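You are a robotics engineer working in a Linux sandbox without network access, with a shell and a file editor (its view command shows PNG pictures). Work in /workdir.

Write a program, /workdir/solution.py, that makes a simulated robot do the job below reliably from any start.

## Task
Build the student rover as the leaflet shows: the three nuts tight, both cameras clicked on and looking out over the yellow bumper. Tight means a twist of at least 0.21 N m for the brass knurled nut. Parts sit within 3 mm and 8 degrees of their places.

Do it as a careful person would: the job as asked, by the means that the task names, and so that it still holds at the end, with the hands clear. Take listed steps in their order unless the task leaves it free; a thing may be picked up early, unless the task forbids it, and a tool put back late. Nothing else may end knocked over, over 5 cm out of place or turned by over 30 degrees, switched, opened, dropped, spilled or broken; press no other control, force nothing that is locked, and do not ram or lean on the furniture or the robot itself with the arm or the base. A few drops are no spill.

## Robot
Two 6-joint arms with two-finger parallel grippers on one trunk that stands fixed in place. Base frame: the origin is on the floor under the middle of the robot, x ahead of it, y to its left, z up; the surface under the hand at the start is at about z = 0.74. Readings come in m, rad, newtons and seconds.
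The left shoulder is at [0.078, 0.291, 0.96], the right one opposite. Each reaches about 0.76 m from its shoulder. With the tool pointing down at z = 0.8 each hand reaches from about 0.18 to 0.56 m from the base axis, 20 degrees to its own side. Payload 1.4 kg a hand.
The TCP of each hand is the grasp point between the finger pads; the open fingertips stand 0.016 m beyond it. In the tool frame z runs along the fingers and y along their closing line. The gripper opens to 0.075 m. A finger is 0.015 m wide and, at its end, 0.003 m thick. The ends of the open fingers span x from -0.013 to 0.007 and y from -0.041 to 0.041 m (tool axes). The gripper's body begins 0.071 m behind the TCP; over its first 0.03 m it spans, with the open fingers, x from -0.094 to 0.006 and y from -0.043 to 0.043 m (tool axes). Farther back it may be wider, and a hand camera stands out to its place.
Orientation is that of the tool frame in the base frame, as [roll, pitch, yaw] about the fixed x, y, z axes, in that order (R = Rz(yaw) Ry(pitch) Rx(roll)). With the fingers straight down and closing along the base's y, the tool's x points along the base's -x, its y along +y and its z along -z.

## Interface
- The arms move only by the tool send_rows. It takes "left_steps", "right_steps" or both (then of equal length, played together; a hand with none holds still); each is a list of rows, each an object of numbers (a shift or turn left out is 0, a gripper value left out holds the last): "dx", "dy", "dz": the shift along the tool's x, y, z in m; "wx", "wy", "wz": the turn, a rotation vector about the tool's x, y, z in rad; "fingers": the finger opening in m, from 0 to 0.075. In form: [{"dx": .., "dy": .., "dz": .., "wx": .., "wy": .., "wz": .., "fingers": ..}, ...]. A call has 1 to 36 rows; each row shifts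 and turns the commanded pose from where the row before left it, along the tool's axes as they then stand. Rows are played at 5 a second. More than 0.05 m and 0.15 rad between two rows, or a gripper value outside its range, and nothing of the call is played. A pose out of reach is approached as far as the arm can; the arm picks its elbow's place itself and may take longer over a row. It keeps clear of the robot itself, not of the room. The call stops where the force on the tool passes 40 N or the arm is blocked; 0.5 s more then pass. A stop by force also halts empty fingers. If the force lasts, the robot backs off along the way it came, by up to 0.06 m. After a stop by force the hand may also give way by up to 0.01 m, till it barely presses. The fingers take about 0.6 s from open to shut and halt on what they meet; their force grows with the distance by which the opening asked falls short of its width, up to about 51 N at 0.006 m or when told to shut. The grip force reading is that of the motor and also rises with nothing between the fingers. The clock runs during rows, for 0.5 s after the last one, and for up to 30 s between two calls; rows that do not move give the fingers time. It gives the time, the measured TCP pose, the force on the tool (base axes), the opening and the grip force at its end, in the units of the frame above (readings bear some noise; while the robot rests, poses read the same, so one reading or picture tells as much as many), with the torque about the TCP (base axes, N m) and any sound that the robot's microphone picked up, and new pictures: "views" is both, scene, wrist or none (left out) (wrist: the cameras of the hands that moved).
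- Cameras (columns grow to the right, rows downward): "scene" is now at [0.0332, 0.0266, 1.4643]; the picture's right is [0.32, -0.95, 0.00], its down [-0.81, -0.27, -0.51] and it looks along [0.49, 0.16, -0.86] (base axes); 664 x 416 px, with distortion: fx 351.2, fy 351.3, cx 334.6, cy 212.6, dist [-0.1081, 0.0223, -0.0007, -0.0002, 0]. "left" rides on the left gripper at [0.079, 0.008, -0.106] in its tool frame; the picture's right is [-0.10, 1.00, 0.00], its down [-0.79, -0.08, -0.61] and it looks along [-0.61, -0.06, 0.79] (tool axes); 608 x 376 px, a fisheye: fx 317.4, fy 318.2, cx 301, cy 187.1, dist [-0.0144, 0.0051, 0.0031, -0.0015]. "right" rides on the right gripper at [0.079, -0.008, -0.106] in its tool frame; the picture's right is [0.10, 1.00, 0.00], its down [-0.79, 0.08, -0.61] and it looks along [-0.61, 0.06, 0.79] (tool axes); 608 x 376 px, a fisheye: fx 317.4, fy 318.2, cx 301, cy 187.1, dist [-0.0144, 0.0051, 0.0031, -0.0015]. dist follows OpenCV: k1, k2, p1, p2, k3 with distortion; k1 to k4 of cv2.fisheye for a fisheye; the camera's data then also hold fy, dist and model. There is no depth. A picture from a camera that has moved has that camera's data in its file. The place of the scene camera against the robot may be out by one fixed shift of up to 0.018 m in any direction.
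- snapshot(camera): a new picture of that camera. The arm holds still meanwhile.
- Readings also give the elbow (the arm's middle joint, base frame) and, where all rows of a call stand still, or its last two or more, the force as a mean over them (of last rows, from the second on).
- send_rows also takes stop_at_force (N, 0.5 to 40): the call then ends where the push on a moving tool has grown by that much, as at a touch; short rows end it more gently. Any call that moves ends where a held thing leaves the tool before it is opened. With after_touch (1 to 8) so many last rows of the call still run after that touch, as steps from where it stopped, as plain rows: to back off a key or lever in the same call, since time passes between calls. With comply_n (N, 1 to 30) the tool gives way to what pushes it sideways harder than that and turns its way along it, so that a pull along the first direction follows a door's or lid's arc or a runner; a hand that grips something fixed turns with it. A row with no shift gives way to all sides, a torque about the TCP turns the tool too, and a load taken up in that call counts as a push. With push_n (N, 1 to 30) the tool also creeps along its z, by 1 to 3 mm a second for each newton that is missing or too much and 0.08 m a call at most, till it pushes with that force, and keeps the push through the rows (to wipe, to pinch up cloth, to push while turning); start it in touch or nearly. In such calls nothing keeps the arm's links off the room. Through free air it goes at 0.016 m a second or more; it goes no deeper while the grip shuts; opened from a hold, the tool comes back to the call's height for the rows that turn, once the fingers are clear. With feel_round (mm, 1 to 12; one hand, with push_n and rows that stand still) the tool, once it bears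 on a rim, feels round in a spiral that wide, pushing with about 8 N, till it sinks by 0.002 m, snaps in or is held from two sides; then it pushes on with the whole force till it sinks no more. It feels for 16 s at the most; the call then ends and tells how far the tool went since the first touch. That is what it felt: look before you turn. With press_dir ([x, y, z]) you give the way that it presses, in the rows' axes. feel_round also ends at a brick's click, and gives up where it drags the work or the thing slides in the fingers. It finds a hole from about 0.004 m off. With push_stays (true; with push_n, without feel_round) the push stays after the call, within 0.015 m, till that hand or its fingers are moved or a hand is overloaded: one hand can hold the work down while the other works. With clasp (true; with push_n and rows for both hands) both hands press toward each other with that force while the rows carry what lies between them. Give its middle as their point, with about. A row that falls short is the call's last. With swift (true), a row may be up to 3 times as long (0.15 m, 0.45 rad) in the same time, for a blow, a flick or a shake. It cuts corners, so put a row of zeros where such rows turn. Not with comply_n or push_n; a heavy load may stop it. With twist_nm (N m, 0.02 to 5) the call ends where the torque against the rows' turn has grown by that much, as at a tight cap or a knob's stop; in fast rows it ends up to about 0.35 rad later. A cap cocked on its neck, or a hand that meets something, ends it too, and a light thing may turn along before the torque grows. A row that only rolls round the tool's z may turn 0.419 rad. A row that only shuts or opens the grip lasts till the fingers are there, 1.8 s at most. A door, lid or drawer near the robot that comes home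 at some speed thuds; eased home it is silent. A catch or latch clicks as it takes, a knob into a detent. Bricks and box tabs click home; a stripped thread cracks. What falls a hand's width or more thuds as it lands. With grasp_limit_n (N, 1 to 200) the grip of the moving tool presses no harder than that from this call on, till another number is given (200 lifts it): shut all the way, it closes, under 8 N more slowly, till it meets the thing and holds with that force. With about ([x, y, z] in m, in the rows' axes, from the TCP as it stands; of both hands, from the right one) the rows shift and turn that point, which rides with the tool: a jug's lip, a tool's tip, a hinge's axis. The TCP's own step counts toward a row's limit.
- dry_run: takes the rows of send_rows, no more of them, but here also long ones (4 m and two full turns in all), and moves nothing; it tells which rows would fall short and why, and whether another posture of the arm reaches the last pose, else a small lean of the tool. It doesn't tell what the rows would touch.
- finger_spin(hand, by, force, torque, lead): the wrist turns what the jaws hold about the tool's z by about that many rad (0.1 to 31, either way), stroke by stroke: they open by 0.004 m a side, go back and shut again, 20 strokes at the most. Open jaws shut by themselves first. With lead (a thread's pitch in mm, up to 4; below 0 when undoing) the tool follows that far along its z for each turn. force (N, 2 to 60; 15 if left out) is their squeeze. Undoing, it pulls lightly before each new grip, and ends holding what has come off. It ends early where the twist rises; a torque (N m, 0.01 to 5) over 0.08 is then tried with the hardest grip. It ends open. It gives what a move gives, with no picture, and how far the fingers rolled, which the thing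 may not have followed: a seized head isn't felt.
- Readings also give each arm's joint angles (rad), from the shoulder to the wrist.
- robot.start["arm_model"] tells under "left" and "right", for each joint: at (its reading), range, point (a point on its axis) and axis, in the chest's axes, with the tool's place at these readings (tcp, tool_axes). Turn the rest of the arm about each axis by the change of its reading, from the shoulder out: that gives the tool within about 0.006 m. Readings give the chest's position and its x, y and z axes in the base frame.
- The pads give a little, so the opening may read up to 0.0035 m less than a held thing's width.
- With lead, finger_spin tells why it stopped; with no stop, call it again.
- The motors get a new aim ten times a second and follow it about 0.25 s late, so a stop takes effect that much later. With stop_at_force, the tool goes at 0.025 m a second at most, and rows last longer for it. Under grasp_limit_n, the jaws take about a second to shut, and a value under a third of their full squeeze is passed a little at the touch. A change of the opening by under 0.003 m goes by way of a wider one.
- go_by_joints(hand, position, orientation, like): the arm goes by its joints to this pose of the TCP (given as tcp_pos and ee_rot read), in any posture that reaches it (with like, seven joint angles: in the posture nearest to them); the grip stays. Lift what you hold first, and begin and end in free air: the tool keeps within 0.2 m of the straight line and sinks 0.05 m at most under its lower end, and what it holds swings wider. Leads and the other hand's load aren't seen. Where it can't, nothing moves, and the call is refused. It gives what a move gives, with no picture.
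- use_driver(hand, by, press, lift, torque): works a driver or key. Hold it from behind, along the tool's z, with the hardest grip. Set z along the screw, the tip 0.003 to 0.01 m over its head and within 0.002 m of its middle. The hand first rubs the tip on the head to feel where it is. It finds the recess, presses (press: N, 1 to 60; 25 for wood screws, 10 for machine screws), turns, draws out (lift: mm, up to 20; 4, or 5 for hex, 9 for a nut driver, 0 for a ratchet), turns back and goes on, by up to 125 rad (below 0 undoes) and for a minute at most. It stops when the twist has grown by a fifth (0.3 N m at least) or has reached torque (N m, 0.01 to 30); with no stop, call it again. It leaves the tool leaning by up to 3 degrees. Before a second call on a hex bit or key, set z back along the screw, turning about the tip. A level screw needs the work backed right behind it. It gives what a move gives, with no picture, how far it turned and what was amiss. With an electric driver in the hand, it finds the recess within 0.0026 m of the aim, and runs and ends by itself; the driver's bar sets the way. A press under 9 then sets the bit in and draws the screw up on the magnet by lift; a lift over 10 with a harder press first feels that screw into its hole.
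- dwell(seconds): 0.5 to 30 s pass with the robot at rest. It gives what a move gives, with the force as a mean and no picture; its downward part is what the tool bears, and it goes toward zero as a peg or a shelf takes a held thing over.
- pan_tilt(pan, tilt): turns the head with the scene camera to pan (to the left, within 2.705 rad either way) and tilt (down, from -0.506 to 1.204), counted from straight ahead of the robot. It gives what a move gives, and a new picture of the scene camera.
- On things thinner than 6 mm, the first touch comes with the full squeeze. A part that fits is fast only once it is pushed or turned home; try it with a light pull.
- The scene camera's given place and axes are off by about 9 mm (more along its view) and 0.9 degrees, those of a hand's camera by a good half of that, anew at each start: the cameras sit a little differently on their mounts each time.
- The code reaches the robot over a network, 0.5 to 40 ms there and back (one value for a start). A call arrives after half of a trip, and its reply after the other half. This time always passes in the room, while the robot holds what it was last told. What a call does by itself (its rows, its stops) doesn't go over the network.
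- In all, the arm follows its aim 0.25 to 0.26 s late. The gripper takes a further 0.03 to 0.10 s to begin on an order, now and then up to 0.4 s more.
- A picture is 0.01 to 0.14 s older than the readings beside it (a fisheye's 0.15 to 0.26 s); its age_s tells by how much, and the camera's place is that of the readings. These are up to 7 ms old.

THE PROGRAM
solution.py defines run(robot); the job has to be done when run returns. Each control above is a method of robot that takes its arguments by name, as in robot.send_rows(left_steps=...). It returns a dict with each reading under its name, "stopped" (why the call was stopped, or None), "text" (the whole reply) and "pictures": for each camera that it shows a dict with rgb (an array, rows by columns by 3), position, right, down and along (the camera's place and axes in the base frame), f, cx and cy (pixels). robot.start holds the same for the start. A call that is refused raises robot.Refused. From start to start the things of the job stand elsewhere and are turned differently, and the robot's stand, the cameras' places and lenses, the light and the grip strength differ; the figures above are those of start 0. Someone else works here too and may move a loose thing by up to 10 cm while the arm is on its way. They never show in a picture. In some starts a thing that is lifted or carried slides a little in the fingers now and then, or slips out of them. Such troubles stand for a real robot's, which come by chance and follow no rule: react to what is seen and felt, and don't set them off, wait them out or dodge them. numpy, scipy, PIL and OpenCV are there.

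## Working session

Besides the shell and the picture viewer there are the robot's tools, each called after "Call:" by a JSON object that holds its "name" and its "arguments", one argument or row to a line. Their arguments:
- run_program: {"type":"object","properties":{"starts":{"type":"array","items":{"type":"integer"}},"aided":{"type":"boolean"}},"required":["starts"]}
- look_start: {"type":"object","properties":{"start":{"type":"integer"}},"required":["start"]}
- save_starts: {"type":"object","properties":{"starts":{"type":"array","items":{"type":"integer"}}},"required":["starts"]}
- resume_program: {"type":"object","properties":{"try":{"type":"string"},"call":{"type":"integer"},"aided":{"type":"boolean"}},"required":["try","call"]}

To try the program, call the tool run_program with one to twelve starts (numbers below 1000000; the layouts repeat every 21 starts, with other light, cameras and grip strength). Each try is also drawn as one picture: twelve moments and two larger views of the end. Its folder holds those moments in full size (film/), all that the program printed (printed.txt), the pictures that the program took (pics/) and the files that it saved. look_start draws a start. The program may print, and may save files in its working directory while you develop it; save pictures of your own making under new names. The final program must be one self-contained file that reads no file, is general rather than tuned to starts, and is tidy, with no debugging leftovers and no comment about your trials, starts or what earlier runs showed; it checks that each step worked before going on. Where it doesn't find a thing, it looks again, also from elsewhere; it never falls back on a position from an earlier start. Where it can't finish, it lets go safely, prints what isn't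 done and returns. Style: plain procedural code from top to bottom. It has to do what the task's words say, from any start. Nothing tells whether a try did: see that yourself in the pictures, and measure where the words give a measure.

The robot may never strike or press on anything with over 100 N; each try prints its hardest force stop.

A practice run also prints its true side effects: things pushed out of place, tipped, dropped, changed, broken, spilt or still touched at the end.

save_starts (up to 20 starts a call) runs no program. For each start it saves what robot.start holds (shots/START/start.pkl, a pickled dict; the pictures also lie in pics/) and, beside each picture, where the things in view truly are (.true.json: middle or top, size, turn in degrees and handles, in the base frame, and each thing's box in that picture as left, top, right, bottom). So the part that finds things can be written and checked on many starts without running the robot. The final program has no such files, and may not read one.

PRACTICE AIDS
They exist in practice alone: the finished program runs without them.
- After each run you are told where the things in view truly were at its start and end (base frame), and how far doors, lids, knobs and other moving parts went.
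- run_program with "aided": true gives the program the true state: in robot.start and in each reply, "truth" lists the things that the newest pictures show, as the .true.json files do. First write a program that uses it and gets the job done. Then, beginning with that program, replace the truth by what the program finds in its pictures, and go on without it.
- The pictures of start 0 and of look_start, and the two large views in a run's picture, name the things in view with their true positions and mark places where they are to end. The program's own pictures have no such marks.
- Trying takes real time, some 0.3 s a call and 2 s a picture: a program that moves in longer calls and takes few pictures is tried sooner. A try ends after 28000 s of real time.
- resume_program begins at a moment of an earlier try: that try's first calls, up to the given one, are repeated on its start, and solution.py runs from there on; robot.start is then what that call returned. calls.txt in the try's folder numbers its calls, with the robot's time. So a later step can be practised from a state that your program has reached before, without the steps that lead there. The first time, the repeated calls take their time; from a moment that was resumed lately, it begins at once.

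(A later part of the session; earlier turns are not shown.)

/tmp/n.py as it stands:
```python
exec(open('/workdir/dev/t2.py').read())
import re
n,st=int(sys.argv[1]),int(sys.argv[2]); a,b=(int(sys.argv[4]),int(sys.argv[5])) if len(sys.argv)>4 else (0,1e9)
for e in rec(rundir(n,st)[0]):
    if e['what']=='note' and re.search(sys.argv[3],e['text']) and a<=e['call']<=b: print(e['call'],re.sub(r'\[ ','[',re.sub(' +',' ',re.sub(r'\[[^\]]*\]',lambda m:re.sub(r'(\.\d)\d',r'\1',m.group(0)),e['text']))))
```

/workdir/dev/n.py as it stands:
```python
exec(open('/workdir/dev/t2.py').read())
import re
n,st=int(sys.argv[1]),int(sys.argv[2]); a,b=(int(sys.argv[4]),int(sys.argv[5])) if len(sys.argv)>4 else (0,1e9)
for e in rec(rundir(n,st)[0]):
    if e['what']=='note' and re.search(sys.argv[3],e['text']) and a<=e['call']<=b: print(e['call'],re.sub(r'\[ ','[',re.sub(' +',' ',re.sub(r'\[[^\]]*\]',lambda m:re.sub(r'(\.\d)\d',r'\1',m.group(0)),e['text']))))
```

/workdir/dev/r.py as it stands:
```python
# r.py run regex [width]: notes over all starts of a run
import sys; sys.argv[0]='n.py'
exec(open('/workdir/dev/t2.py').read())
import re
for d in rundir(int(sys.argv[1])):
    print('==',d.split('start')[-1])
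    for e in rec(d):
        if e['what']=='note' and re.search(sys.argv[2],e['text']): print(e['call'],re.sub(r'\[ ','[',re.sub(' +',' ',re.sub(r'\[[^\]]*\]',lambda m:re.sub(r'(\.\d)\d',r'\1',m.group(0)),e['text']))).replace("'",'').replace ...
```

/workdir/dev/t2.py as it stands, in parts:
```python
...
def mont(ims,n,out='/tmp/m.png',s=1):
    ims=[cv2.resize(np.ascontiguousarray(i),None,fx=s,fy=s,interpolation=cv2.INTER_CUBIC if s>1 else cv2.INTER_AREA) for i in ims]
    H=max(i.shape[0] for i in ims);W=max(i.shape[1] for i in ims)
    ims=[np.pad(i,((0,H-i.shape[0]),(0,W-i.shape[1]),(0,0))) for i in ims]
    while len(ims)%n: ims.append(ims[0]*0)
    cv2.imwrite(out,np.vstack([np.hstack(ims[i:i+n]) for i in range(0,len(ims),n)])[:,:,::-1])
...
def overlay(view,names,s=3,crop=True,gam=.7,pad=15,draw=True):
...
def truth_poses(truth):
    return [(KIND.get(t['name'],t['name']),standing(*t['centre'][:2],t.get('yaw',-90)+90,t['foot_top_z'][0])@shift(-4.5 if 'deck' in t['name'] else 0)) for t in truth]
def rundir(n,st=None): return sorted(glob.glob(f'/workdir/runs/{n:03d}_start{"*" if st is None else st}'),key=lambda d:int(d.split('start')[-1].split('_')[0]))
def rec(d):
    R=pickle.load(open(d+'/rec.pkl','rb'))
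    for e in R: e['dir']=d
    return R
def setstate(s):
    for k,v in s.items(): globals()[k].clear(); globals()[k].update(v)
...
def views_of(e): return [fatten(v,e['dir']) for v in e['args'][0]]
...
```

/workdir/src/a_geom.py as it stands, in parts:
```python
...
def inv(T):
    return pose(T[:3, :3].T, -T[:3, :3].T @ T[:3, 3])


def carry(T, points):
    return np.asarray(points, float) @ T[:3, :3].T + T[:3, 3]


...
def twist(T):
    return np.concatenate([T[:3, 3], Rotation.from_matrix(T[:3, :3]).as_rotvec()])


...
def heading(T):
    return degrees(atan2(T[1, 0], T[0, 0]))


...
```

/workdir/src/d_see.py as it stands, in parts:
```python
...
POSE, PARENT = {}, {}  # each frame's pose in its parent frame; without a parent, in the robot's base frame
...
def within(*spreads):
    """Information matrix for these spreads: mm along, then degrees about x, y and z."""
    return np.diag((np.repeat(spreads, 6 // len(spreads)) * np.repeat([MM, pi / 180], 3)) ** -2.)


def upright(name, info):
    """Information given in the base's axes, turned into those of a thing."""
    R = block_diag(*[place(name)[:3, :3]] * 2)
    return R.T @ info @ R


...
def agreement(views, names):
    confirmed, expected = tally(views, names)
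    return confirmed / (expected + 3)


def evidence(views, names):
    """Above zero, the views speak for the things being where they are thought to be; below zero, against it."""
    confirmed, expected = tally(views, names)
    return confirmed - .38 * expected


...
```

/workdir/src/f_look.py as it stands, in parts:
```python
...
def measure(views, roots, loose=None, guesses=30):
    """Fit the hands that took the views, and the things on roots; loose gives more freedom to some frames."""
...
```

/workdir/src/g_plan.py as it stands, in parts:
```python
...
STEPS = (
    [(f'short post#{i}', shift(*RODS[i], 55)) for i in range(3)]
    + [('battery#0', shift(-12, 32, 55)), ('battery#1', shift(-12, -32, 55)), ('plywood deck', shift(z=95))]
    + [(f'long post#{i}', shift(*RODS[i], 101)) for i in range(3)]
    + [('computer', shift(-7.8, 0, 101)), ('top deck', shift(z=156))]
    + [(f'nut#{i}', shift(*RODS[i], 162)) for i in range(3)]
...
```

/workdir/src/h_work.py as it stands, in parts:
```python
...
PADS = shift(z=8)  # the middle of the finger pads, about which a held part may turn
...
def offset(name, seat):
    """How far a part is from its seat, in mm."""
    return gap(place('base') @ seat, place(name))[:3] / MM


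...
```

Call:
{"name": "run_program", "arguments": {
  "starts": [164,165,166,167,168,169,170,171,172,173,174,175],
  "aided": true
}}

```text
start 164: the program ran to its end; ended at 1967 s after 1331 calls; force stops 0; side effects: none; picture: runs/029_start164/film.png
truly, at the start (base frame, m): round drive base middle [0.472, 0.21, 0.826], turned -99.0 degrees; blue battery pack middle [0.452, 0.04, 0.755], turned -70.0 degrees; blue battery pack middle [0.461, -0.035, 0.755], turned -100.0 degrees; short black post middle [0.534, 0.02, 0.774], turned -90.0 degrees; long silver post middle [0.586, 0.02, 0.782], turned -90.0 degrees; short black post middle [0.534, -0.03, 0.774], turned -90.0 degrees; long silver post middle [0.586, -0.03, 0.782], turned -90.0 degrees; short black post middle [0.534, -0.08, 0.774], turned -90.0 degrees; long silver post middle [0.586, -0.08, 0.782], turned -90.0 degrees; plywood deck middle [0.333, 0.465, 0.748], turned -90.0 degrees; mini computer middle [0.463, -0.114, 0.754], turned -81.0 degrees; black top deck middle [0.532, 0.517, 0.75], turned -97.0 degrees; mast rod middle [0.534, -0.13, 0.789], turned -90.0 degrees; mast rod middle [0.586, -0.13, 0.789], turned -90.0 degrees; red crossbar middle [0.305, 0.26, 0.751], turned -89.0 degrees; brass knurled nut middle [0.376, 0.03, 0.748], turned 175.0 degrees
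truly, at the end (base frame, m): round drive base middle [0.472, 0.21, 0.826], turned -99.0 degrees; short black post middle [0.43, 0.141, 0.815], turned -80.0 degrees; long silver post middle [0.43, 0.141, 0.868], turned -80.0 degrees; plywood deck middle [0.475, 0.209, 0.843], turned -99.0 degrees; black top deck middle [0.476, 0.209, 0.906], turned -99.0 degrees; mast rod middle [0.479, 0.168, 0.951], turned -69.0 degrees; mast rod middle [0.492, 0.247, 0.951], turned -56.0 degrees; red crossbar middle [0.486, 0.207, 0.997], turned -99.0 degrees; brass knurled nut middle [0.529, 0.201, 0.91], turned -179.0 degrees; brass knurled nut middle [0.454, 0.289, 0.91], turned -157.0 degrees; brass knurled nut middle [0.43, 0.141, 0.91], turned -171.0 degrees; stereo camera middle [0.428, 0.216, 0.915], turned -99.0 degrees; white mast camera middle [0.486, 0.207, 1.017], turned -99.0 degrees; yellow cover plate middle [0.44, -0.325, 0.747], turned -90.0 degrees; black roller middle [0.32, -0.384, 0.756], turned -90.0 degrees; black roller middle [0.32, -0.43, 0.756], turned -90.0 degrees
plywood deck: the plywood deck is not where it was
The rover is built.

start 165: the program ran to its end; ended at 2164 s after 1499 calls; force stops 0; side effects: none; picture: runs/029_start165/film.png
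truly, at the start (base frame, m): round drive base middle [0.481, 0.209, 0.826], turned -93.0 degrees; blue battery pack middle [0.461, 0.043, 0.755], turned -87.0 degrees; blue battery pack middle [0.44, -0.015, 0.755], turned -93.0 degrees; short black post middle [0.534, 0.02, 0.774], turned -90.0 degrees; long silver post middle [0.586, 0.02, 0.782], turned -90.0 degrees; short black post middle [0.534, -0.03, 0.774], turned -90.0 degrees; long silver post middle [0.586, -0.03, 0.782], turned -90.0 degrees; short black post middle [0.534, -0.08, 0.774], turned -90.0 degrees; long silver post middle [0.586, -0.08, 0.782], turned -90.0 degrees; plywood deck middle [0.341, 0.463, 0.748], turned -94.0 degrees; mini computer middle [0.458, -0.123, 0.754], turned -112.0 degrees; black top deck middle [0.531, 0.455, 0.75], turned -82.0 degrees; mast rod middle [0.534, -0.13, 0.789], turned -90.0 degrees; mast rod middle [0.586, -0.13, 0.789], turned -90.0 degrees; red crossbar middle [0.32, 0.278, 0.751], turned -110.0 degrees; brass knurled nut middle [0.377, 0.041, 0.748], turned 174.0 degrees
truly, at the end (base frame, m): round drive base middle [0.481, 0.209, 0.826], turned -93.0 degrees; long silver post middle [0.446, 0.136, 0.868], turned -83.0 degrees; plywood deck middle [0.484, 0.209, 0.843], turned -93.0 degrees; black top deck middle [0.485, 0.209, 0.906], turned -93.0 degrees; mast rod middle [0.493, 0.168, 0.951], turned -62.0 degrees; mast rod middle [0.498, 0.248, 0.951], turned -53.0 degrees; red crossbar middle [0.495, 0.209, 0.997], turned -93.0 degrees; brass knurled nut middle [0.447, 0.136, 0.91], turned 173.0 degrees; brass knurled nut middle [0.455, 0.286, 0.91], turned 179.0 degrees; brass knurled nut middle [0.539, 0.206, 0.91], turned -163.0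 degrees; stereo camera middle [0.437, 0.211, 0.915], turned -93.0 degrees; white mast camera middle [0.495, 0.209, 1.017], turned -94.0 degrees; black roller middle [0.32, -0.384, 0.756], turned -90.0 degrees; yellow cover plate middle [0.44, -0.325, 0.747], turned -90.0 degrees; black roller middle [0.32, -0.43, 0.756], turned -90.0 degrees; black roller middle [0.32, -0.476, 0.756], turned -90.0 degrees
black camera: the black camera did not click on
black camera: the black camera did not click on
The rover is built.

start 166: the program ran to its end; ended at 1885 s after 1239 calls; force stops 0; side effects: none; picture: runs/029_start166/film.png
truly, at the start (base frame, m): round drive base middle [0.511, 0.231, 0.826], turned -79.0 degrees; blue battery pack middle [0.449, 0.046, 0.755], turned -75.0 degrees; blue battery pack middle [0.435, -0.028, 0.755], turned -90.0 degrees; short black post middle [0.534, 0.02, 0.774], turned -90.0 degrees; long silver post middle [0.586, 0.02, 0.782], turned -90.0 degrees; short black post middle [0.534, -0.03, 0.774], turned -90.0 degrees; long silver post middle [0.586, -0.03, 0.782], turned -90.0 degrees; short black post middle [0.534, -0.08, 0.774], turned -90.0 degrees; long silver post middle [0.586, -0.08, 0.782], turned -90.0 degrees; plywood deck middle [0.345, 0.501, 0.748], turned -86.0 degrees; mini computer middle [0.43, -0.101, 0.754], turned -99.0 degrees; black top deck middle [0.529, 0.503, 0.75], turned -97.0 degrees; mast rod middle [0.534, -0.13, 0.789], turned -90.0 degrees; mast rod middle [0.586, -0.13, 0.789], turned -90.0 degrees; red crossbar middle [0.323, 0.304, 0.751], turned -76.0 degrees; brass knurled nut middle [0.373, 0.038, 0.748], turned -178.0 degrees
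truly, at the end (base frame, m): round drive base middle [0.511, 0.23, 0.826], turned -79.0 degrees; long silver post middle [0.467, 0.298, 0.868], turned -59.0 degrees; short black post middle [0.496, 0.151, 0.815], turned -68.0 degrees; long silver post middle [0.496, 0.151, 0.868], turned -70.0 degrees; plywood deck middle [0.514, 0.232, 0.843], turned -79.0 degrees; mini computer middle [0.502, 0.229, 0.855], turned -79.0 degrees; black top deck middle [0.515, 0.231, 0.906], turned -79.0 degrees; mast rod middle [0.533, 0.193, 0.951], turned -59.0 degrees; mast rod middle [0.517, 0.272, 0.951], turned -48.0 degrees; red crossbar middle [0.525, 0.233, 0.997], turned -79.0 degrees; brass knurled nut middle [0.568, 0.242, 0.91], turned -174.0 degrees; brass knurled nut middle [0.467, 0.298, 0.91], turned -146.0 degrees; brass knurled nut middle [0.496, 0.151, 0.91], turned -172.0 degrees; stereo camera middle [0.468, 0.222, 0.915], turned -79.0 degrees; white mast camera middle [0.525, 0.233, 1.017], turned -79.0 degrees; yellow cover plate middle [0.44, -0.325, 0.747], turned -90.0 degrees
black camera: the black camera is not where it was
The rover is built.

start 167: the program ran to its end; ended at 1952 s after 1364 calls; force stops 0; side effects: none; picture: runs/029_start167/film.png
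truly, at the start (base frame, m): round drive base middle [0.484, 0.204, 0.826], turned -85.0 degrees; blue battery pack middle [0.431, 0.036, 0.755], turned -86.0 degrees; blue battery pack middle [0.454, -0.037, 0.755], turned -92.0 degrees; short black post middle [0.534, 0.02, 0.774], turned -90.0 degrees; long silver post middle [0.586, 0.02, 0.782], turned -90.0 degrees; short black post middle [0.534, -0.03, 0.774], turned -90.0 degrees; long silver post middle [0.586, -0.03, 0.782], turned -90.0 degrees; short black post middle [0.534, -0.08, 0.774], turned -90.0 degrees; long silver post middle [0.586, -0.08, 0.782], turned -90.0 degrees; plywood deck middle [0.351, 0.463, 0.748], turned -99.0 degrees; mini computer middle [0.446, -0.151, 0.754], turned -85.0 degrees; black top deck middle [0.529, 0.475, 0.75], turned -87.0 degrees; mast rod middle [0.534, -0.13, 0.789], turned -90.0 degrees; mast rod middle [0.586, -0.13, 0.789], turned -90.0 degrees; red crossbar middle [0.317, 0.256, 0.751], turned -73.0 degrees; brass knurled nut middle [0.333, 0.068, 0.748], turned 175.0 degrees
truly, at the end (base frame, m): round drive base middle [0.484, 0.204, 0.826], turned -86.0 degrees; long silver post middle [0.448, 0.277, 0.868], turned -65.0 degrees; long silver post middle [0.46, 0.127, 0.868], turned -75.0 degrees; plywood deck middle [0.488, 0.204, 0.843], turned -85.0 degrees; black top deck middle [0.487, 0.204, 0.906], turned -86.0 degrees; mast rod middle [0.501, 0.165, 0.951], turned -65.0 degrees; mast rod middle [0.495, 0.245, 0.951], turned -55.0 degrees; red crossbar middle [0.498, 0.205, 0.997], turned -86.0 degrees; brass knurled nut middle [0.46, 0.127, 0.91], turned 161.0 degrees; brass knurled nut middle [0.542, 0.209, 0.91], turned 179.0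 degrees; brass knurled nut middle [0.448, 0.277, 0.91], turned -129.0 degrees; stereo camera middle [0.44, 0.201, 0.915], turned -86.0 degrees; white mast camera middle [0.498, 0.205, 1.017], turned -85.0 degrees; yellow cover plate middle [0.44, -0.325, 0.747], turned -90.0 degrees; red spoke plate middle [0.545, -0.47, 0.747], turned -90.0 degrees; black roller middle [0.32, -0.384, 0.756], turned -90.0 degrees
nut: the left arm stopped: stopped in row 18 (left hand): the held thing left the tool; the commanded pose is now the measured one
The rover is built.

start 168: the program ran to its end; ended at 1899 s after 1289 calls; force stops 0; side effects: none; picture: runs/029_start168/film.png
truly, at the start (base frame, m): round drive base middle [0.482, 0.208, 0.826], turned -79.0 degrees; blue battery pack middle [0.465, 0.041, 0.755], turned -93.0 degrees; blue battery pack middle [0.438, -0.038, 0.755], turned -93.0 degrees; short black post middle [0.534, 0.02, 0.774], turned -90.0 degrees; long silver post middle [0.586, 0.02, 0.782], turned -90.0 degrees; short black post middle [0.534, -0.03, 0.774], turned -90.0 degrees; long silver post middle [0.586, -0.03, 0.782], turned -90.0 degrees; short black post middle [0.534, -0.08, 0.774], turned -90.0 degrees; long silver post middle [0.586, -0.08, 0.782], turned -90.0 degrees; plywood deck middle [0.345, 0.503, 0.748], turned -95.0 degrees; mini computer middle [0.453, -0.135, 0.754], turned -92.0 degrees; black top deck middle [0.541, 0.499, 0.75], turned -104.0 degrees; mast rod middle [0.534, -0.13, 0.789], turned -90.0 degrees; mast rod middle [0.586, -0.13, 0.789], turned -90.0 degrees; red crossbar middle [0.293, 0.306, 0.751], turned -94.0 degrees; brass knurled nut middle [0.307, 0.05, 0.748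], turned -177.0 degrees
truly, at the end (base frame, m): round drive base middle [0.482, 0.208, 0.826], turned -79.0 degrees; long silver post middle [0.438, 0.276, 0.868], turned -60.0 degrees; long silver post middle [0.466, 0.129, 0.868], turned -83.0 degrees; plywood deck middle [0.485, 0.209, 0.843], turned -79.0 degrees; black top deck middle [0.486, 0.208, 0.906], turned -79.0 degrees; mast rod middle [0.503, 0.171, 0.951], turned -59.0 degrees; mast rod middle [0.488, 0.249, 0.951], turned -59.0 degrees; red crossbar middle [0.496, 0.21, 0.997], turned -79.0 degrees; brass knurled nut middle [0.438, 0.276, 0.91], turned -122.0 degrees; brass knurled nut middle [0.466, 0.129, 0.91], turned -179.0 degrees; brass knurled nut middle [0.539, 0.219, 0.91], turned -144.0 degrees; stereo camera middle [0.438, 0.199, 0.915], turned -80.0 degrees; white mast camera middle [0.496, 0.21, 1.017], turned -79.0 degrees; yellow cover plate middle [0.44, -0.325, 0.747], turned -90.0 degrees; red spoke plate middle [0.545, -0.47, 0.747], turned -90.0 degrees; black roller middle [0.32, -0.384, 0.756], turned -90.0 degrees
The rover is built.

start 169: the program ran to its end; ended at 1855 s after 1262 calls; force stops 0; side effects: none; picture: runs/029_start169/film.png
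truly, at the start (base frame, m): round drive base middle [0.499, 0.238, 0.826], turned -87.0 degrees; blue battery pack middle [0.451, 0.031, 0.755], turned -91.0 degrees; blue battery pack middle [0.542, 0.081, 0.755], turned -78.0 degrees; short black post middle [0.534, 0.02, 0.774], turned -90.0 degrees; long silver post middle [0.586, 0.02, 0.782], turned -90.0 degrees; short black post middle [0.534, -0.03, 0.774], turned -90.0 degrees; long silver post middle [0.586, -0.03, 0.782], turned -90.0 degrees; short black post middle [0.534, -0.08, 0.774], turned -90.0 degrees; long silver post middle [0.586, -0.08, 0.782], turned -90.0 degrees; plywood deck middle [0.351, 0.496, 0.748], turned -88.0 degrees; mini computer middle [0.459, -0.131, 0.754], turned -63.0 degrees; black top deck middle [0.53, 0.476, 0.75], turned -87.0 degrees; mast rod middle [0.534, -0.13, 0.789], turned -90.0 degrees; mast rod middle [0.586, -0.13, 0.789], turned -90.0 degrees; red crossbar middle [0.332, 0.287, 0.751], turned -64.0 degrees; brass knurled nut middle [0.351, 0.065, 0.748], turned -171.0 degrees
truly, at the end (base frame, m): round drive base middle [0.499, 0.238, 0.826], turned -88.0 degrees; long silver post middle [0.465, 0.312, 0.868], turned -58.0 degrees; short black post middle [0.472, 0.162, 0.815], turned -68.0 degrees; long silver post middle [0.471, 0.162, 0.868], turned -67.0 degrees; plywood deck middle [0.503, 0.238, 0.843], turned -88.0 degrees; black top deck middle [0.502, 0.238, 0.906], turned -88.0 degrees; mast rod middle [0.514, 0.198, 0.951], turned -57.0 degrees; mast rod middle [0.511, 0.278, 0.951], turned -45.0 degrees; red crossbar middle [0.513, 0.238, 0.997], turned -88.0 degrees; brass knurled nut middle [0.472, 0.162, 0.91], turned 178.0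 degrees; brass knurled nut middle [0.465, 0.311, 0.91], turned 177.0 degrees; brass knurled nut middle [0.557, 0.24, 0.91], turned -147.0 degrees; stereo camera middle [0.454, 0.235, 0.915], turned -87.0 degrees; white mast camera middle [0.513, 0.238, 1.017], turned -87.0 degrees; yellow cover plate middle [0.44, -0.325, 0.747], turned -90.0 degrees; black roller middle [0.32, -0.384, 0.756], turned -90.0 degrees
battery: the battery is not where it was
The rover is built.

start 170: the program ran to its end; ended at 2122 s after 1479 calls; force stops 0; side effects: none; picture: runs/029_start170/film.png
truly, at the start (base frame, m): round drive base middle [0.488, 0.23, 0.826], turned -80.0 degrees; blue battery pack middle [0.458, 0.058, 0.755], turned -88.0 degrees; blue battery pack middle [0.457, -0.011, 0.755], turned -82.0 degrees; short black post middle [0.534, 0.02, 0.774], turned -90.0 degrees; long silver post middle [0.586, 0.02, 0.782], turned -90.0 degrees; short black post middle [0.534, -0.03, 0.774], turned -90.0 degrees; long silver post middle [0.586, -0.03, 0.782], turned -90.0 degrees; short black post middle [0.534, -0.08, 0.774], turned -90.0 degrees; long silver post middle [0.586, -0.08, 0.782], turned -90.0 degrees; plywood deck middle [0.367, 0.511, 0.748], turned -94.0 degrees; mini computer middle [0.421, -0.145, 0.754], turned -101.0 degrees; black top deck middle [0.533, 0.494, 0.75], turned -87.0 degrees; mast rod middle [0.534, -0.13, 0.789], turned -90.0 degrees; mast rod middle [0.586, -0.13, 0.789], turned -90.0 degrees; red crossbar middle [0.296, 0.245, 0.751], turned -111.0 degrees; brass knurled nut middle [0.362, 0.032, 0.748], turned 179.0 degrees
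truly, at the end (base frame, m): round drive base middle [0.488, 0.23, 0.826], turned -80.0 degrees; long silver post middle [0.445, 0.298, 0.868], turned -66.0 degrees; short black post middle [0.471, 0.15, 0.815], turned -70.0 degrees; long silver post middle [0.471, 0.15, 0.868], turned -71.0 degrees; plywood deck middle [0.492, 0.231, 0.843], turned -80.0 degrees; black top deck middle [0.493, 0.23, 0.906], turned -80.0 degrees; mast rod middle [0.51, 0.192, 0.951], turned -60.0 degrees; mast rod middle [0.496, 0.271, 0.951], turned -50.0 degrees; red crossbar middle [0.503, 0.232, 0.997], turned -80.0 degrees; brass knurled nut middle [0.445, 0.298, 0.91], turned -163.0 degrees; brass knurled nut middle [0.545, 0.24, 0.91], turned -170.0 degrees; brass knurled nut middle [0.471, 0.151, 0.91], turned -125.0 degrees; stereo camera middle [0.445, 0.222, 0.915], turned -80.0 degrees; white mast camera middle [0.503, 0.232, 1.017], turned -79.0 degrees; yellow cover plate middle [0.44, -0.325, 0.747], turned -90.0 degrees; red spoke plate middle [0.545, -0.47, 0.747], turned -90.0 degrees
plywood deck: the plywood deck is not where it was
white camera: the white camera did not click on
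The rover is built.

start 171: the program ran to its end; ended at 2448 s after 1533 calls; force stops 0; side effects: none; picture: runs/029_start171/film.png
truly, at the start (base frame, m): round drive base middle [0.483, 0.229, 0.826], turned -98.0 degrees; blue battery pack middle [0.462, 0.056, 0.755], turned -105.0 degrees; blue battery pack middle [0.441, -0.004, 0.755], turned -91.0 degrees; short black post middle [0.534, 0.02, 0.774], turned -90.0 degrees; long silver post middle [0.586, 0.02, 0.782], turned -90.0 degrees; short black post middle [0.534, -0.03, 0.774], turned -90.0 degrees; long silver post middle [0.586, -0.03, 0.782], turned -90.0 degrees; short black post middle [0.534, -0.08, 0.774], turned -90.0 degrees; long silver post middle [0.586, -0.08, 0.782], turned -90.0 degrees; plywood deck middle [0.354, 0.489, 0.748], turned -88.0 degrees; mini computer middle [0.462, -0.101, 0.754], turned -84.0 degrees; black top deck middle [0.539, 0.475, 0.75], turned -90.0 degrees; mast rod middle [0.534, -0.13, 0.789], turned -90.0 degrees; mast rod middle [0.586, -0.13, 0.789], turned -90.0 degrees; red crossbar middle [0.299, 0.262, 0.751], turned -70.0 degrees; brass knurled nut middle [0.383, 0.068, 0.748], turned 159.0 degrees
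truly, at the end (base frame, m): round drive base middle [0.483, 0.229, 0.826], turned -98.0 degrees; short black post middle [0.442, 0.159, 0.815], turned -68.0 degrees; long silver post middle [0.443, 0.159, 0.868], turned -68.0 degrees; plywood deck middle [0.487, 0.229, 0.843], turned -98.0 degrees; black top deck middle [0.487, 0.228, 0.906], turned -98.0 degrees; mast rod middle [0.492, 0.187, 0.951], turned -69.0 degrees; mast rod middle [0.503, 0.266, 0.951], turned -55.0 degrees; red crossbar middle [0.498, 0.226, 0.997], turned -98.0 degrees; brass knurled nut middle [0.443, 0.159, 0.91], turned -53.0 degrees; brass knurled nut middle [0.464, 0.308, 0.91], turned -139.0 degrees; brass knurled nut middle [0.54, 0.221, 0.91], turned -147.0 degrees; stereo camera middle [0.44, 0.235, 0.915], turned -98.0 degrees; white mast camera middle [0.498, 0.226, 1.017], turned -98.0 degrees; yellow cover plate middle [0.44, -0.325, 0.747], turned -90.0 degrees; black roller middle [0.32, -0.384, 0.756], turned -90.0 degrees; black roller middle [0.32, -0.43, 0.756], turned -90.0 degrees
nut: the left arm stopped: stopped in row 1 (left hand): the held thing left the tool; the commanded pose is now the measured one
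nut: the right arm stopped: stopped in row 7 (right hand): the held thing left the tool; the commanded pose is now the measured one
nut: the fingers missed the nut
The rover is built.

start 172: the program ran to its end; ended at 1852 s after 1273 calls; force stops 0; side effects: none; picture: runs/029_start172/film.png
truly, at the start (base frame, m): round drive base middle [0.485, 0.219, 0.826], turned -97.0 degrees; blue battery pack middle [0.462, 0.04, 0.755], turned -97.0 degrees; blue battery pack middle [0.433, -0.018, 0.755], turned -91.0 degrees; short black post middle [0.534, 0.02, 0.774], turned -90.0 degrees; long silver post middle [0.586, 0.02, 0.782], turned -90.0 degrees; short black post middle [0.534, -0.03, 0.774], turned -90.0 degrees; long silver post middle [0.586, -0.03, 0.782], turned -90.0 degrees; short black post middle [0.534, -0.08, 0.774], turned -90.0 degrees; long silver post middle [0.586, -0.08, 0.782], turned -90.0 degrees; plywood deck middle [0.339, 0.501, 0.748], turned -93.0 degrees; mini computer middle [0.454, -0.101, 0.754], turned -84.0 degrees; black top deck middle [0.538, 0.455, 0.75], turned -88.0 degrees; mast rod middle [0.534, -0.13, 0.789], turned -90.0 degrees; mast rod middle [0.586, -0.13, 0.789], turned -90.0 degrees; red crossbar middle [0.306, 0.251, 0.751], turned -79.0 degrees; brass knurled nut middle [0.353, 0.043, 0.748], turned 166.0 degrees
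truly, at the end (base frame, m): round drive base middle [0.485, 0.219, 0.826], turned -97.0 degrees; short black post middle [0.446, 0.149, 0.815], turned -69.0 degrees; long silver post middle [0.446, 0.148, 0.868], turned -67.0 degrees; plywood deck middle [0.489, 0.219, 0.843], turned -97.0 degrees; black top deck middle [0.49, 0.218, 0.906], turned -97.0 degrees; mast rod middle [0.495, 0.177, 0.951], turned -66.0 degrees; mast rod middle [0.505, 0.256, 0.951], turned -57.0 degrees; red crossbar middle [0.5, 0.217, 0.997], turned -97.0 degrees; brass knurled nut middle [0.543, 0.212, 0.91], turned 163.0 degrees; brass knurled nut middle [0.465, 0.297, 0.91], turned -144.0 degrees; brass knurled nut middle [0.446, 0.148, 0.91], turned -168.0 degrees; stereo camera middle [0.442, 0.224, 0.915], turned -97.0 degrees; white mast camera middle [0.5, 0.217, 1.017], turned -97.0 degrees; yellow cover plate middle [0.44, -0.325, 0.747], turned -90.0 degrees; red spoke plate middle [0.545, -0.47, 0.747], turned -90.0 degrees; black roller middle [0.32, -0.384, 0.756], turned -90.0 degrees
The rover is built.

start 173: the program ran to its end; ended at 1956 s after 1300 calls; force stops 0; side effects: none; picture: runs/029_start173/film.png
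truly, at the start (base frame, m): round drive base middle [0.479, 0.215, 0.826], turned -73.0 degrees; blue battery pack middle [0.434, 0.045, 0.755], turned -89.0 degrees; blue battery pack middle [0.452, -0.027, 0.755], turned -97.0 degrees; short black post middle [0.534, 0.02, 0.774], turned -90.0 degrees; long silver post middle [0.586, 0.02, 0.782], turned -90.0 degrees; short black post middle [0.534, -0.03, 0.774], turned -90.0 degrees; long silver post middle [0.586, -0.03, 0.782], turned -90.0 degrees; short black post middle [0.534, -0.08, 0.774], turned -90.0 degrees; long silver post middle [0.586, -0.08, 0.782], turned -90.0 degrees; plywood deck middle [0.335, 0.472, 0.748], turned -91.0 degrees; mini computer middle [0.469, -0.119, 0.754], turned -93.0 degrees; black top deck middle [0.532, 0.483, 0.75], turned -90.0 degrees; mast rod middle [0.534, -0.13, 0.789], turned -90.0 degrees; mast rod middle [0.586, -0.13, 0.789], turned -90.0 degrees; red crossbar middle [0.306, 0.224, 0.751], turned -92.0 degrees; brass knurled nut middle [0.356, 0.044, 0.748], turned -145.0 degrees
truly, at the end (base frame, m): round drive base middle [0.479, 0.215, 0.826], turned -73.0 degrees; long silver post middle [0.429, 0.279, 0.868], turned -52.0 degrees; long silver post middle [0.472, 0.135, 0.868], turned -73.0 degrees; plywood deck middle [0.483, 0.216, 0.843], turned -73.0 degrees; black top deck middle [0.483, 0.216, 0.906], turned -74.0 degrees; mast rod middle [0.504, 0.18, 0.951], turned -64.0 degrees; mast rod middle [0.481, 0.257, 0.951], turned -52.0 degrees; red crossbar middle [0.493, 0.218, 0.997], turned -74.0 degrees; brass knurled nut middle [0.472, 0.135, 0.91], turned -149.0 degrees; brass knurled nut middle [0.429, 0.278, 0.91], turned 178.0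 degrees; brass knurled nut middle [0.535, 0.232, 0.91], turned -148.0 degrees; stereo camera middle [0.437, 0.202, 0.915], turned -73.0 degrees; white mast camera middle [0.493, 0.218, 1.017], turned -74.0 degrees; yellow cover plate middle [0.44, -0.325, 0.747], turned -90.0 degrees; black roller middle [0.32, -0.384, 0.756], turned -90.0 degrees; black roller middle [0.32, -0.43, 0.756], turned -90.0 degrees
The rover is built.

start 174: the program ran to its end; ended at 1835 s after 1263 calls; force stops 0; side effects: none; picture: runs/029_start174/film.png
truly, at the start (base frame, m): round drive base middle [0.476, 0.236, 0.826], turned -91.0 degrees; blue battery pack middle [0.515, 0.091, 0.755], turned -89.0 degrees; blue battery pack middle [0.435, 0.034, 0.755], turned -80.0 degrees; short black post middle [0.534, 0.02, 0.774], turned -90.0 degrees; long silver post middle [0.586, 0.02, 0.782], turned -90.0 degrees; short black post middle [0.534, -0.03, 0.774], turned -90.0 degrees; long silver post middle [0.586, -0.03, 0.782], turned -90.0 degrees; short black post middle [0.534, -0.08, 0.774], turned -90.0 degrees; long silver post middle [0.586, -0.08, 0.782], turned -90.0 degrees; plywood deck middle [0.35, 0.472, 0.748], turned -95.0 degrees; mini computer middle [0.455, -0.118, 0.754], turned -80.0 degrees; black top deck middle [0.536, 0.475, 0.75], turned -81.0 degrees; mast rod middle [0.534, -0.13, 0.789], turned -90.0 degrees; mast rod middle [0.586, -0.13, 0.789], turned -90.0 degrees; red crossbar middle [0.298, 0.26, 0.751], turned -87.0 degrees; brass knurled nut middle [0.343, 0.061, 0.748], turned 163.0 degrees
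truly, at the end (base frame, m): round drive base middle [0.476, 0.236, 0.826], turned -91.0 degrees; long silver post middle [0.446, 0.162, 0.868], turned -71.0 degrees; plywood deck middle [0.481, 0.236, 0.843], turned -91.0 degrees; black top deck middle [0.481, 0.235, 0.906], turned -90.0 degrees; mast rod middle [0.491, 0.195, 0.951], turned -61.0 degrees; mast rod middle [0.491, 0.275, 0.951], turned -48.0 degrees; red crossbar middle [0.491, 0.235, 0.997], turned -90.0 degrees; brass knurled nut middle [0.447, 0.311, 0.91], turned -174.0 degrees; brass knurled nut middle [0.446, 0.161, 0.91], turned -162.0 degrees; brass knurled nut middle [0.534, 0.235, 0.91], turned -149.0 degrees; stereo camera middle [0.433, 0.236, 0.915], turned -90.0 degrees; white mast camera middle [0.491, 0.235, 1.017], turned -90.0 degrees; yellow cover plate middle [0.44, -0.325, 0.747], turned -90.0 degrees; red spoke plate middle [0.545, -0.47, 0.747], turned -90.0 degrees; black roller middle [0.32, -0.384, 0.756], turned -90.0 degrees; black roller middle [0.32, -0.43, 0.756], turned -90.0 degrees
plywood deck: the plywood deck is not where it was
The rover is built.

start 175: the program ran to its end; ended at 1892 s after 1267 calls; force stops 0; side effects: none; picture: runs/029_start175/film.png
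truly, at the start (base frame, m): round drive base middle [0.461, 0.235, 0.826], turned -85.0 degrees; blue battery pack middle [0.432, 0.068, 0.755], turned -96.0 degrees; blue battery pack middle [0.456, -0.027, 0.755], turned -104.0 degrees; short black post middle [0.534, 0.02, 0.774], turned -90.0 degrees; long silver post middle [0.586, 0.02, 0.782], turned -90.0 degrees; short black post middle [0.534, -0.03, 0.774], turned -90.0 degrees; long silver post middle [0.586, -0.03, 0.782], turned -90.0 degrees; short black post middle [0.534, -0.08, 0.774], turned -90.0 degrees; long silver post middle [0.586, -0.08, 0.782], turned -90.0 degrees; plywood deck middle [0.363, 0.497, 0.748], turned -84.0 degrees; mini computer middle [0.467, -0.135, 0.754], turned -95.0 degrees; black top deck middle [0.546, 0.476, 0.75], turned -79.0 degrees; mast rod middle [0.534, -0.13, 0.789], turned -90.0 degrees; mast rod middle [0.586, -0.13, 0.789], turned -90.0 degrees; red crossbar middle [0.297, 0.291, 0.751], turned -107.0 degrees; brass knurled nut middle [0.339, 0.069, 0.748], turned 161.0 degrees
truly, at the end (base frame, m): round drive base middle [0.461, 0.235, 0.826], turned -85.0 degrees; long silver post middle [0.438, 0.158, 0.868], turned -75.0 degrees; plywood deck middle [0.465, 0.236, 0.843], turned -85.0 degrees; black top deck middle [0.466, 0.235, 0.906], turned -85.0 degrees; mast rod middle [0.479, 0.197, 0.951], turned -65.0 degrees; mast rod middle [0.472, 0.276, 0.951], turned -55.0 degrees; red crossbar middle [0.476, 0.236, 0.997], turned -85.0 degrees; brass knurled nut middle [0.438, 0.158, 0.91], turned 159.0 degrees; brass knurled nut middle [0.519, 0.241, 0.91], turned -146.0 degrees; brass knurled nut middle [0.424, 0.307, 0.91], turned -167.0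 degrees; stereo camera middle [0.418, 0.231, 0.915], turned -85.0 degrees; white mast camera middle [0.476, 0.236, 1.017], turned -85.0 degrees; yellow cover plate middle [0.44, -0.325, 0.747], turned -90.0 degrees; black roller middle [0.32, -0.384, 0.756], turned -90.0 degrees; black roller middle [0.32, -0.43, 0.756], turned -90.0 degrees; red spoke plate middle [0.545, -0.47, 0.747], turned -90.0 degrees
The rover is built.
```

```bash
cd /workdir; python3 dev/n.py 29 165 'PRESS|TROUBLE|ENGAGE black|inspect|draw off|PLAN black|press stop' | cut -c1-200; echo; python3 dev/n.py 29 170 'PRESS|TROUBLE|ENGAGE white|inspect|draw off|PLAN white|press stop' | cut -c1-200; cat > /tmp/h.py <<'EOF'
import sys; sys.argv[0]='n.py'
exec(open('/workdir/dev/t2.py').read())
for d in rundir(int(sys.argv[1])):
    print(d[-3:],[(e['call'],e['reply'].get('heard')) for e in rec(d) if e['what']=='call' and e['reply'].get('heard')])
EOF
python3 /tmp/h.py 29
```

```text
443 inspect computer right camera 23.92 0.89 -20.14 [-1.2 0.1]
1093 inspect black camera left camera 39.64 0.83 -18.13 [-0.4 -0.7 ]
1093 PLAN black camera 1.2 left 24 l0 p-0 y-108 rel0
1130 ENGAGE black camera [-0.2 0.1 -3.2] [2.3, -2.0, 6.5]
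1132 PRESS 10 [-0.2 1.1 3.3] [-2.0, -0.1, -0.2] set()
1133 PRESS 15 [-0.1 1.4 3.4 ] [-1.4, 0.1, -0.7] set()
1134 PRESS 20 [-0.3 0.7 1.2] [-0.8, -0.9, 0.1] set()
1135 PRESS 26 [-0.4 0.5 1.3] [-0.8, -1.1, 0.0] set()
1136 PRESS 32 [-0.4 0.7 1.3] [-0.4, 0.4, -0.1] set()
1136 TROUBLE black camera the black camera did not click on ['push_home']
1138 draw off 11.99
1194 ENGAGE black camera [-0.4 -0.6 -4.3 ] [1.2, -0.9, 5.1]
1196 PRESS 10 [-0.2 0.9 2.4 ] [0.6, -1.9, 0.5] set()
1197 PRESS 15 [-0.3 1.3 2.0] [-2.7, 0.0, -0.5] set()
1198 PRESS 20 [-0.4 1.2 1.0] [-0.6, -0.3, 0.4] set()
1199 PRESS 26 [-0.6 1.3 1.0] [-1.6, 0.1, -0.9] set()
1200 PRESS 32 [-0.8 1.1 0.9] [-3.8, 0.5, -2.4] set()
1200 TROUBLE black camera the black camera did not click on ['push_home']
1202 draw off 11.04
1240 inspect black camera right camera 46.92 0.85 60.08 [-0.0 0.3]
1240 PLAN black camera 1.14 left 24 l1 p-0 y-30 rel0
1273 ENGAGE black camera [0.1 -0.4 -5.7] [1.4, -2.4, 4.8]
1448 inspect white camera right camera 7.52 0.87 38.81 [1.0 2.2]

278 TROUBLE plywood deck the plywood deck is not where it was ['fetch', 'pick', 'approach']
457 inspect computer right camera 16.73 0.79 -12.23 [0.5 -1.0]
1142 inspect black camera right camera 32.12 0.8 3.57 [0.0 -0.2]
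1347 inspect white camera left camera 8.34 0.87 0.9 [0.4 0.9]
1347 PLAN white camera 2.73 left 44 l0 p10 y1 p10 y-30 to l0 0.33 0.12
1364 PLAN white camera 1.2 left 44 l0 p30 y-29 rel30
1429 ENGAGE white camera [-1.5 0.4 -2.6] [8.9, -1.4, 4.7]
1431 PRESS 10 [4.3 0.0 9.3] [-5.5, 0.2, -3.5] set()
1432 PRESS 15 [1.4 1.1 7.0] [-3.9, 0.5, -2.7] set()
1433 PRESS 20 [2.1 0.9 7.2] [-7.7, 1.6, -4.4] set()
1434 PRESS 26 [2.6 1.4 7.1] [1.4, -0.1, 1.0] set()
1435 PRESS 32 [2.6 1.3 7. ] [-2.2, 0.4, -2.6] set()
1435 TROUBLE white camera the white camera did not click on ['push_home']
1437 draw off 12.34
1471 ENGAGE white camera [0.7 -0.0 -7.8] [8.2, -2.6, 4.0]
164 [(1106, 'snap'), (1324, 'snap')]
165 [(1271, 'snap'), (1489, 'snap')]
166 [(1044, 'snap'), (1229, 'snap')]
167 [(1131, 'snap'), (1357, 'snap')]
168 [(1047, 'snap'), (1282, 'snap')]
169 [(1042, 'snap'), (1255, 'snap')]
170 [(1178, 'snap'), (1472, 'snap')]
171 [(1339, 'snap'), (1526, 'snap')]
172 [(1078, 'snap'), (1266, 'snap')]
173 [(1101, 'snap'), (1290, 'snap')]
174 [(1060, 'snap'), (1256, 'snap')]
175 [(1055, 'snap'), (1260, 'snap')]
```

```bash
cd /workdir && python3 dev/r.py 29 'PRESS' 120 | grep -v '^==' | awk '{print $3, ($0 ~ /snap|click/)}' | sort | uniq -c; python3 dev/stats.py 29 | cut -c1-220 | tail -40
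```

```text
      3 10 0
      8 10 1
      3 15 0
      3 20 0
      3 26 0
      3 32 0
short post    pick 0.67/0.75 load 1/1/1 base 0.61/0.63/0.7 n 0.56/0.76 seat 0.4/0.62 dxy 0.913 dz -1.12/0.37 ang 0.44 t 51.6
battery       pick 0/0.81 load 1/1/1 base 0.25/0.47/0.62 n 0.31/0.605 seat 0.34/0.73 dxy 1.39 dz -0.16/1.07 ang 0.589 t 53.6
plywood deck  pick 0.14/0.7 load 1/1/1 base 0.68/0.68/0.7 n 0/0.575 seat 0.69/0.71 dxy 1 dz -0.3/0.08 ang 0.516 t 50.8
long post     pick 0.56/0.65 load 1/1/1 base 0.6/0.67/0.73 n 0.68/0.74 seat 0.66/0.75 dxy 1.28 dz -0.61/0.99 ang 1.19 t 50.3
computer      pick 0.79/0.845 load 1/1/1 base 0.66/0.699/0.78 n 0.42/0.67 seat 0.85/0.885 dxy 1.82 dz -1.84/0.57 ang 0.898 t 83.2
top deck      pick 0.8/0.835 load 1/1/1 base 0.68/0.7/0.74 n 0.55/0.6 seat 0.7/0.725 dxy 0.856 dz -0.17/0.11 ang 0.288 t 60.6
nut           pick 0.36/0.62 load 1/1/1 base 0.19/0.23/0.6 n 0.42/0.76 t 292
black camera  pick 0.62/0.83 load 1/1/1 base 0.54/0.56/0.65 n 0.56/0.615 t 65.5
mast          pick 0.6/0.68 load 1/1/1 base 0.59/0.707/0.78 n 0.59/0.68 seat 0.69/0.8 dxy 1.1 dz -0.75/0.32 ang 0.96 t 52.4
crossbar      pick 0.73/0.81 load 1/1/1 base 0.73/0.77/0.83 n 0.57/0.64 seat 0.73/0.78 dxy 0.904 dz 0.49/0.88 ang 1.34 t 61.2
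white camera  pick 0.67/0.835 load 1/1/1 base 0.7/0.74/0.8 n 0/0.67 t 94.6
```

```bash
cd /workdir && cat > /tmp/h.py <<'EOF'
import sys; sys.argv[0]='n.py'
exec(open('/workdir/dev/t2.py').read())
def show(run,st,a,b,nm):
    last=None
    for e in rec(rundir(run,st)[0]):
        if a<=e['call']<=b:
            tr=e.get('truth') or e.get('reply',{}).get('truth') or []
            for t in tr:
                if t['name']=='round drive base': B=truth_poses([t])[0][1]
            for t in tr:
                if t['name']==nm and e['what']=='truth':
                    s=f"{carry(inv(B),t['centre'])*1e3} yaw {t.get('yaw')-heading(B)+90:.1f} tilt {t.get('tilt')}"
                    if s!=last: print(e['call'],'   truth',s)
                    last=s
            if e['what']=='note': print(e['call'],e['text'][:150])
            if e['what']=='call' and e['name']=='send_rows' and 0: print(e['call'],e['reply']['left_contact_force'])
show(29,165,1093,1138,'stereo camera'); show(29,165,1185,1200,'stereo camera'); print(); show(29,170,1364,1437,'white mast camera')
EOF
python3 /tmp/h.py
```

```text
1093 inspect black camera left camera 39.64 0.83 -18.13 [-0.42 -0.7 ]
1093 PLAN black camera 1.2 left 24 l0 p-0 y-108 rel0
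1096 pick look black camera 0.79 0.79 [ 0.37  0.59 -0.44  3.97 -4.8   3.33]
1098 pick look black camera 0.76 0.76 [ 0.04  1.19  0.55  6.33 -3.43  0.89]
1100 at grip [-0.41 -0.42  0.69 -6.05 -1.64 -1.59]
1103 gripped 23.4 49.3 0.69 [-0.88  0.14 -0.96 -6.65 -1.   -9.15]
1104 CHECK picked black camera cpu 127 real 3018
1104 insert 0.74
1110 load 1 0.61 0.61 1051.5 [-0.13 -0.04 -0.1   2.5  14.34 -0.87]
1110 hover 0 [-0.47  0.68  9.09] [ 0.73 -0.09  0.52]
1117 load 1 0.6 0.64 1038.5 [-0.15 -0.01 -0.41  0.8  22.94 -0.81]
1117 hover 1 [ 1.05 -0.98  5.68] [ 0.45 -1.09  0.03]
1123 load 1 0.58 0.63 1050.5 [-0.15 -0.06  0.17  2.9   7.54 -0.82]
1123 hover 2 [ 0.   -1.99  3.33] [-0.94 -0.45 -0.03]
1127 load 1 0.59 0.64 1041.0 [-0.14 -0.02  0.02  1.37 10.64 -0.65]
1127 hover 3 [ 0.79 -0.22  5.07] [-0.29 -0.85 -0.05]
1130 load 1 0.57 0.6 1099.0 [-0.17  0.03  0.02 -1.13 -1.53 -4.14]
1130 ENGAGE black camera [-0.2   0.13 -3.21] [2.3, -2.0, 6.5]
1132 PRESS 10 [-0.21  1.1   3.38] [-2.0, -0.1, -0.2] set()
1133 PRESS 15 [-0.1   1.49  3.4 ] [-1.4, 0.1, -0.7] set()
1134 PRESS 20 [-0.32  0.7   1.29] [-0.8, -0.9, 0.1] set()
1135 PRESS 26 [-0.46  0.56  1.35] [-0.8, -1.1, 0.0] set()
1136 PRESS 32 [-0.47  0.76  1.35] [-0.4, 0.4, -0.1] set()
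1136 TROUBLE black camera the black camera did not click on ['push_home']
1138 draw off 11.99
1188    truth [-43.2    2.74 189.  ] yaw 0.0 tilt 2
1189 load 1 0.57 0.62 1062.0 [ 0.24 -0.05  0.27 -0.37 25.3   1.22]
1189 hover 6 [0.84 0.54 4.59] [-0.02 -1.01  0.02]
1193    truth [-44.2    2.69 180.  ] yaw 0.0 tilt 1
1194 load 1 0.54 0.6 1120.0 [ 0.09 -0.02  0.21 -0.66 17.19 -1.32]
1194 ENGAGE black camera [-0.43 -0.68 -4.3 ] [1.2, -0.9, 5.1]
1196 PRESS 10 [-0.2   0.93  2.4 ] [0.6, -1.9, 0.5] set()
1197 PRESS 15 [-0.37  1.37  2.04] [-2.7, 0.0, -0.5] set()
1198 PRESS 20 [-0.48  1.29  1.01] [-0.6, -0.3, 0.4] set()
1199 PRESS 26 [-0.67  1.32  1.02] [-1.6, 0.1, -0.9] set()
1200 PRESS 32 [-0.85  1.12  0.97] [-3.8, 0.5, -2.4] set()
1200 TROUBLE black camera the black camera did not click on ['push_home']

1364 PLAN white camera 1.2 left 44 l0 p30 y-29 rel30
1367 pick look white camera 0.89 0.89 [0.81 0.95 0.08 0.12 0.31 4.67]
1371 pick look white camera 0.86 0.86 [ 0.35  0.13  0.52 -2.3  -3.    3.56]
1374 at grip [-0.56  0.16 -0.99 -0.73  2.76 -4.37]
1377 gripped 43.3 51.5 0.82 [ 0.78  0.08  0.4  -1.94 -5.34 -5.  ]
1378 CHECK picked white camera cpu 167 real 3625
1378 insert 0.67
1384 load 1 0.8 0.67 983.1 [-0.08 -0.   -0.02 -0.96 -1.25  1.47]
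1384 hover 0 [-1.7   0.38 13.68] [-0.23 -0.46 -0.48]
1394 load 1 0.81 0.66 1021.6 [-0.05  0.01 -0.08 -1.82 -0.34  0.3 ]
1394 hover 1 [-0.29  1.18  5.91] [-0.09 -0.37  0.3 ]
1403 load 1 0.8 0.67 1023.6 [-0.09 -0.   -0.03 -1.45 -2.11  1.45]
1403 hover 2 [-0.6  -0.66  5.7 ] [-0.51 -0.33 -0.15]
1412 load 1 0.79 0.66 1024.1 [-0.08 -0.   -0.03 -1.63 -1.48  1.78]
1412 hover 3 [-0.7  -1.41  5.68] [-0.77 -0.22 -0.28]
1421 load 1 0.77 0.67 1028.5 [-0.08  0.   -0.08 -0.47 -4.96  0.03]
1421 hover 4 [-1.3   0.24  4.79] [-0.32 -0.19 -0.26]
1426 load 1 0.8 0.67 1028.3 [-0.1  -0.01 -0.01 -1.51 -2.36  1.73]
1426 hover 5 [-0.77  0.1   4.92] [-0.26 -0.14 -0.25]
1429 load 1 0.73 0.58 1037.2 [-0.05  0.   -0.15  0.02 -6.34 -0.06]
1429 ENGAGE white camera [-1.5   0.48 -2.69] [8.9, -1.4, 4.7]
1431 PRESS 10 [4.34 0.05 9.34] [-5.5, 0.2, -3.5] set()
1432 PRESS 15 [1.43 1.12 7.07] [-3.9, 0.5, -2.7] set()
1433 PRESS 20 [2.19 0.92 7.22] [-7.7, 1.6, -4.4] set()
1434 PRESS 26 [2.6  1.43 7.11] [1.4, -0.1, 1.0] set()
1435 PRESS 32 [2.67 1.32 7.  ] [-2.2, 0.4, -2.6] set()
1435 TROUBLE white camera the white camera did not click on ['push_home']
1437 draw off 12.34
```

```bash
cd /workdir && cat > /tmp/g.py <<'EOF'
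import sys; sys.argv[0]='n.py'
exec(open('/workdir/dev/t2.py').read())
def note(*a): pass
R=rec(rundir(29,165)[0]); name='black camera'; frame='grip#left'
ims=[]
for e in R:
    if e['what']=='measure' and e['call'] in (1103,1110,1127,1189):
        views=views_of(e)
        if e['call']==1103:
            setstate(e['after']); ims.append(overlay(views[0],[name],2,pad=40)); continue
        for give in (1,4,10):
            setstate(e['before'])
            info = upright(frame, within(.35, .35, 1.2, 1.2, 1.2, 1.2)) / give ** 2 + within(99, .3, 99, .5, 99, .5)
            measure(views,['base',name],{frame:info})
            print(e['call'],give,offset(name,dict(STEPS)[name]),[ '%.1f/%.2f'%(evidence([v],[name]),agreement([v],[name])) for v in views],twist(inv(PADS)@POSE[frame])*U)
            if e['call']==1189 and give in(1,): ims+=[overlay(v,[name],2 if i==0 else 5,pad=40) for i,v in enumerate(views)]
mont(ims,3)
EOF
python3 /tmp/g.py
```

```text
1110 1 [-0.47  0.68 15.49] ['50.1/0.69', '1.4/0.38'] [-0.13 -0.04 -0.1   0.14  0.82 -0.05]
1110 4 [-0.13  1.86 17.48] ['52.3/0.71', '10.4/0.52'] [ 0.18  0.34 -2.03  0.2   3.29  0.54]
1110 10 [ 0.03  2.99 17.69] ['52.3/0.70', '16.0/0.61'] [ 2.01  0.42 -2.31  0.06  1.34  0.39]
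1127 1 [ 0.79 -0.22 11.47] ['48.4/0.68', '-0.5/0.36'] [-0.14 -0.02  0.02  0.08  0.61 -0.04]
1127 4 [ 1.06  1.05 13.59] ['48.0/0.68', '13.2/0.56'] [ 0.09  0.34 -2.05  0.25  3.49  0.53]
1127 10 [ 1.05  1.07 13.62] ['48.1/0.68', '13.3/0.56'] [ 0.09  0.34 -2.07  0.26  3.52  0.53]
1189 1 [ 0.84  0.54 10.99] ['41.8/0.64', '-0.0/0.36'] [ 0.24 -0.05  0.27 -0.02  1.45  0.07]
1189 4 [ 1.36  3.22 14.05] ['39.3/0.62', '15.4/0.60'] [ 2.21  0.48 -2.77 -0.12  3.3   0.44]
1189 10 [ 1.05  3.14 13.99] ['37.8/0.61', '18.4/0.64'] [ 2.19  0.2  -2.7  -0.09  3.09 -0.48]
```

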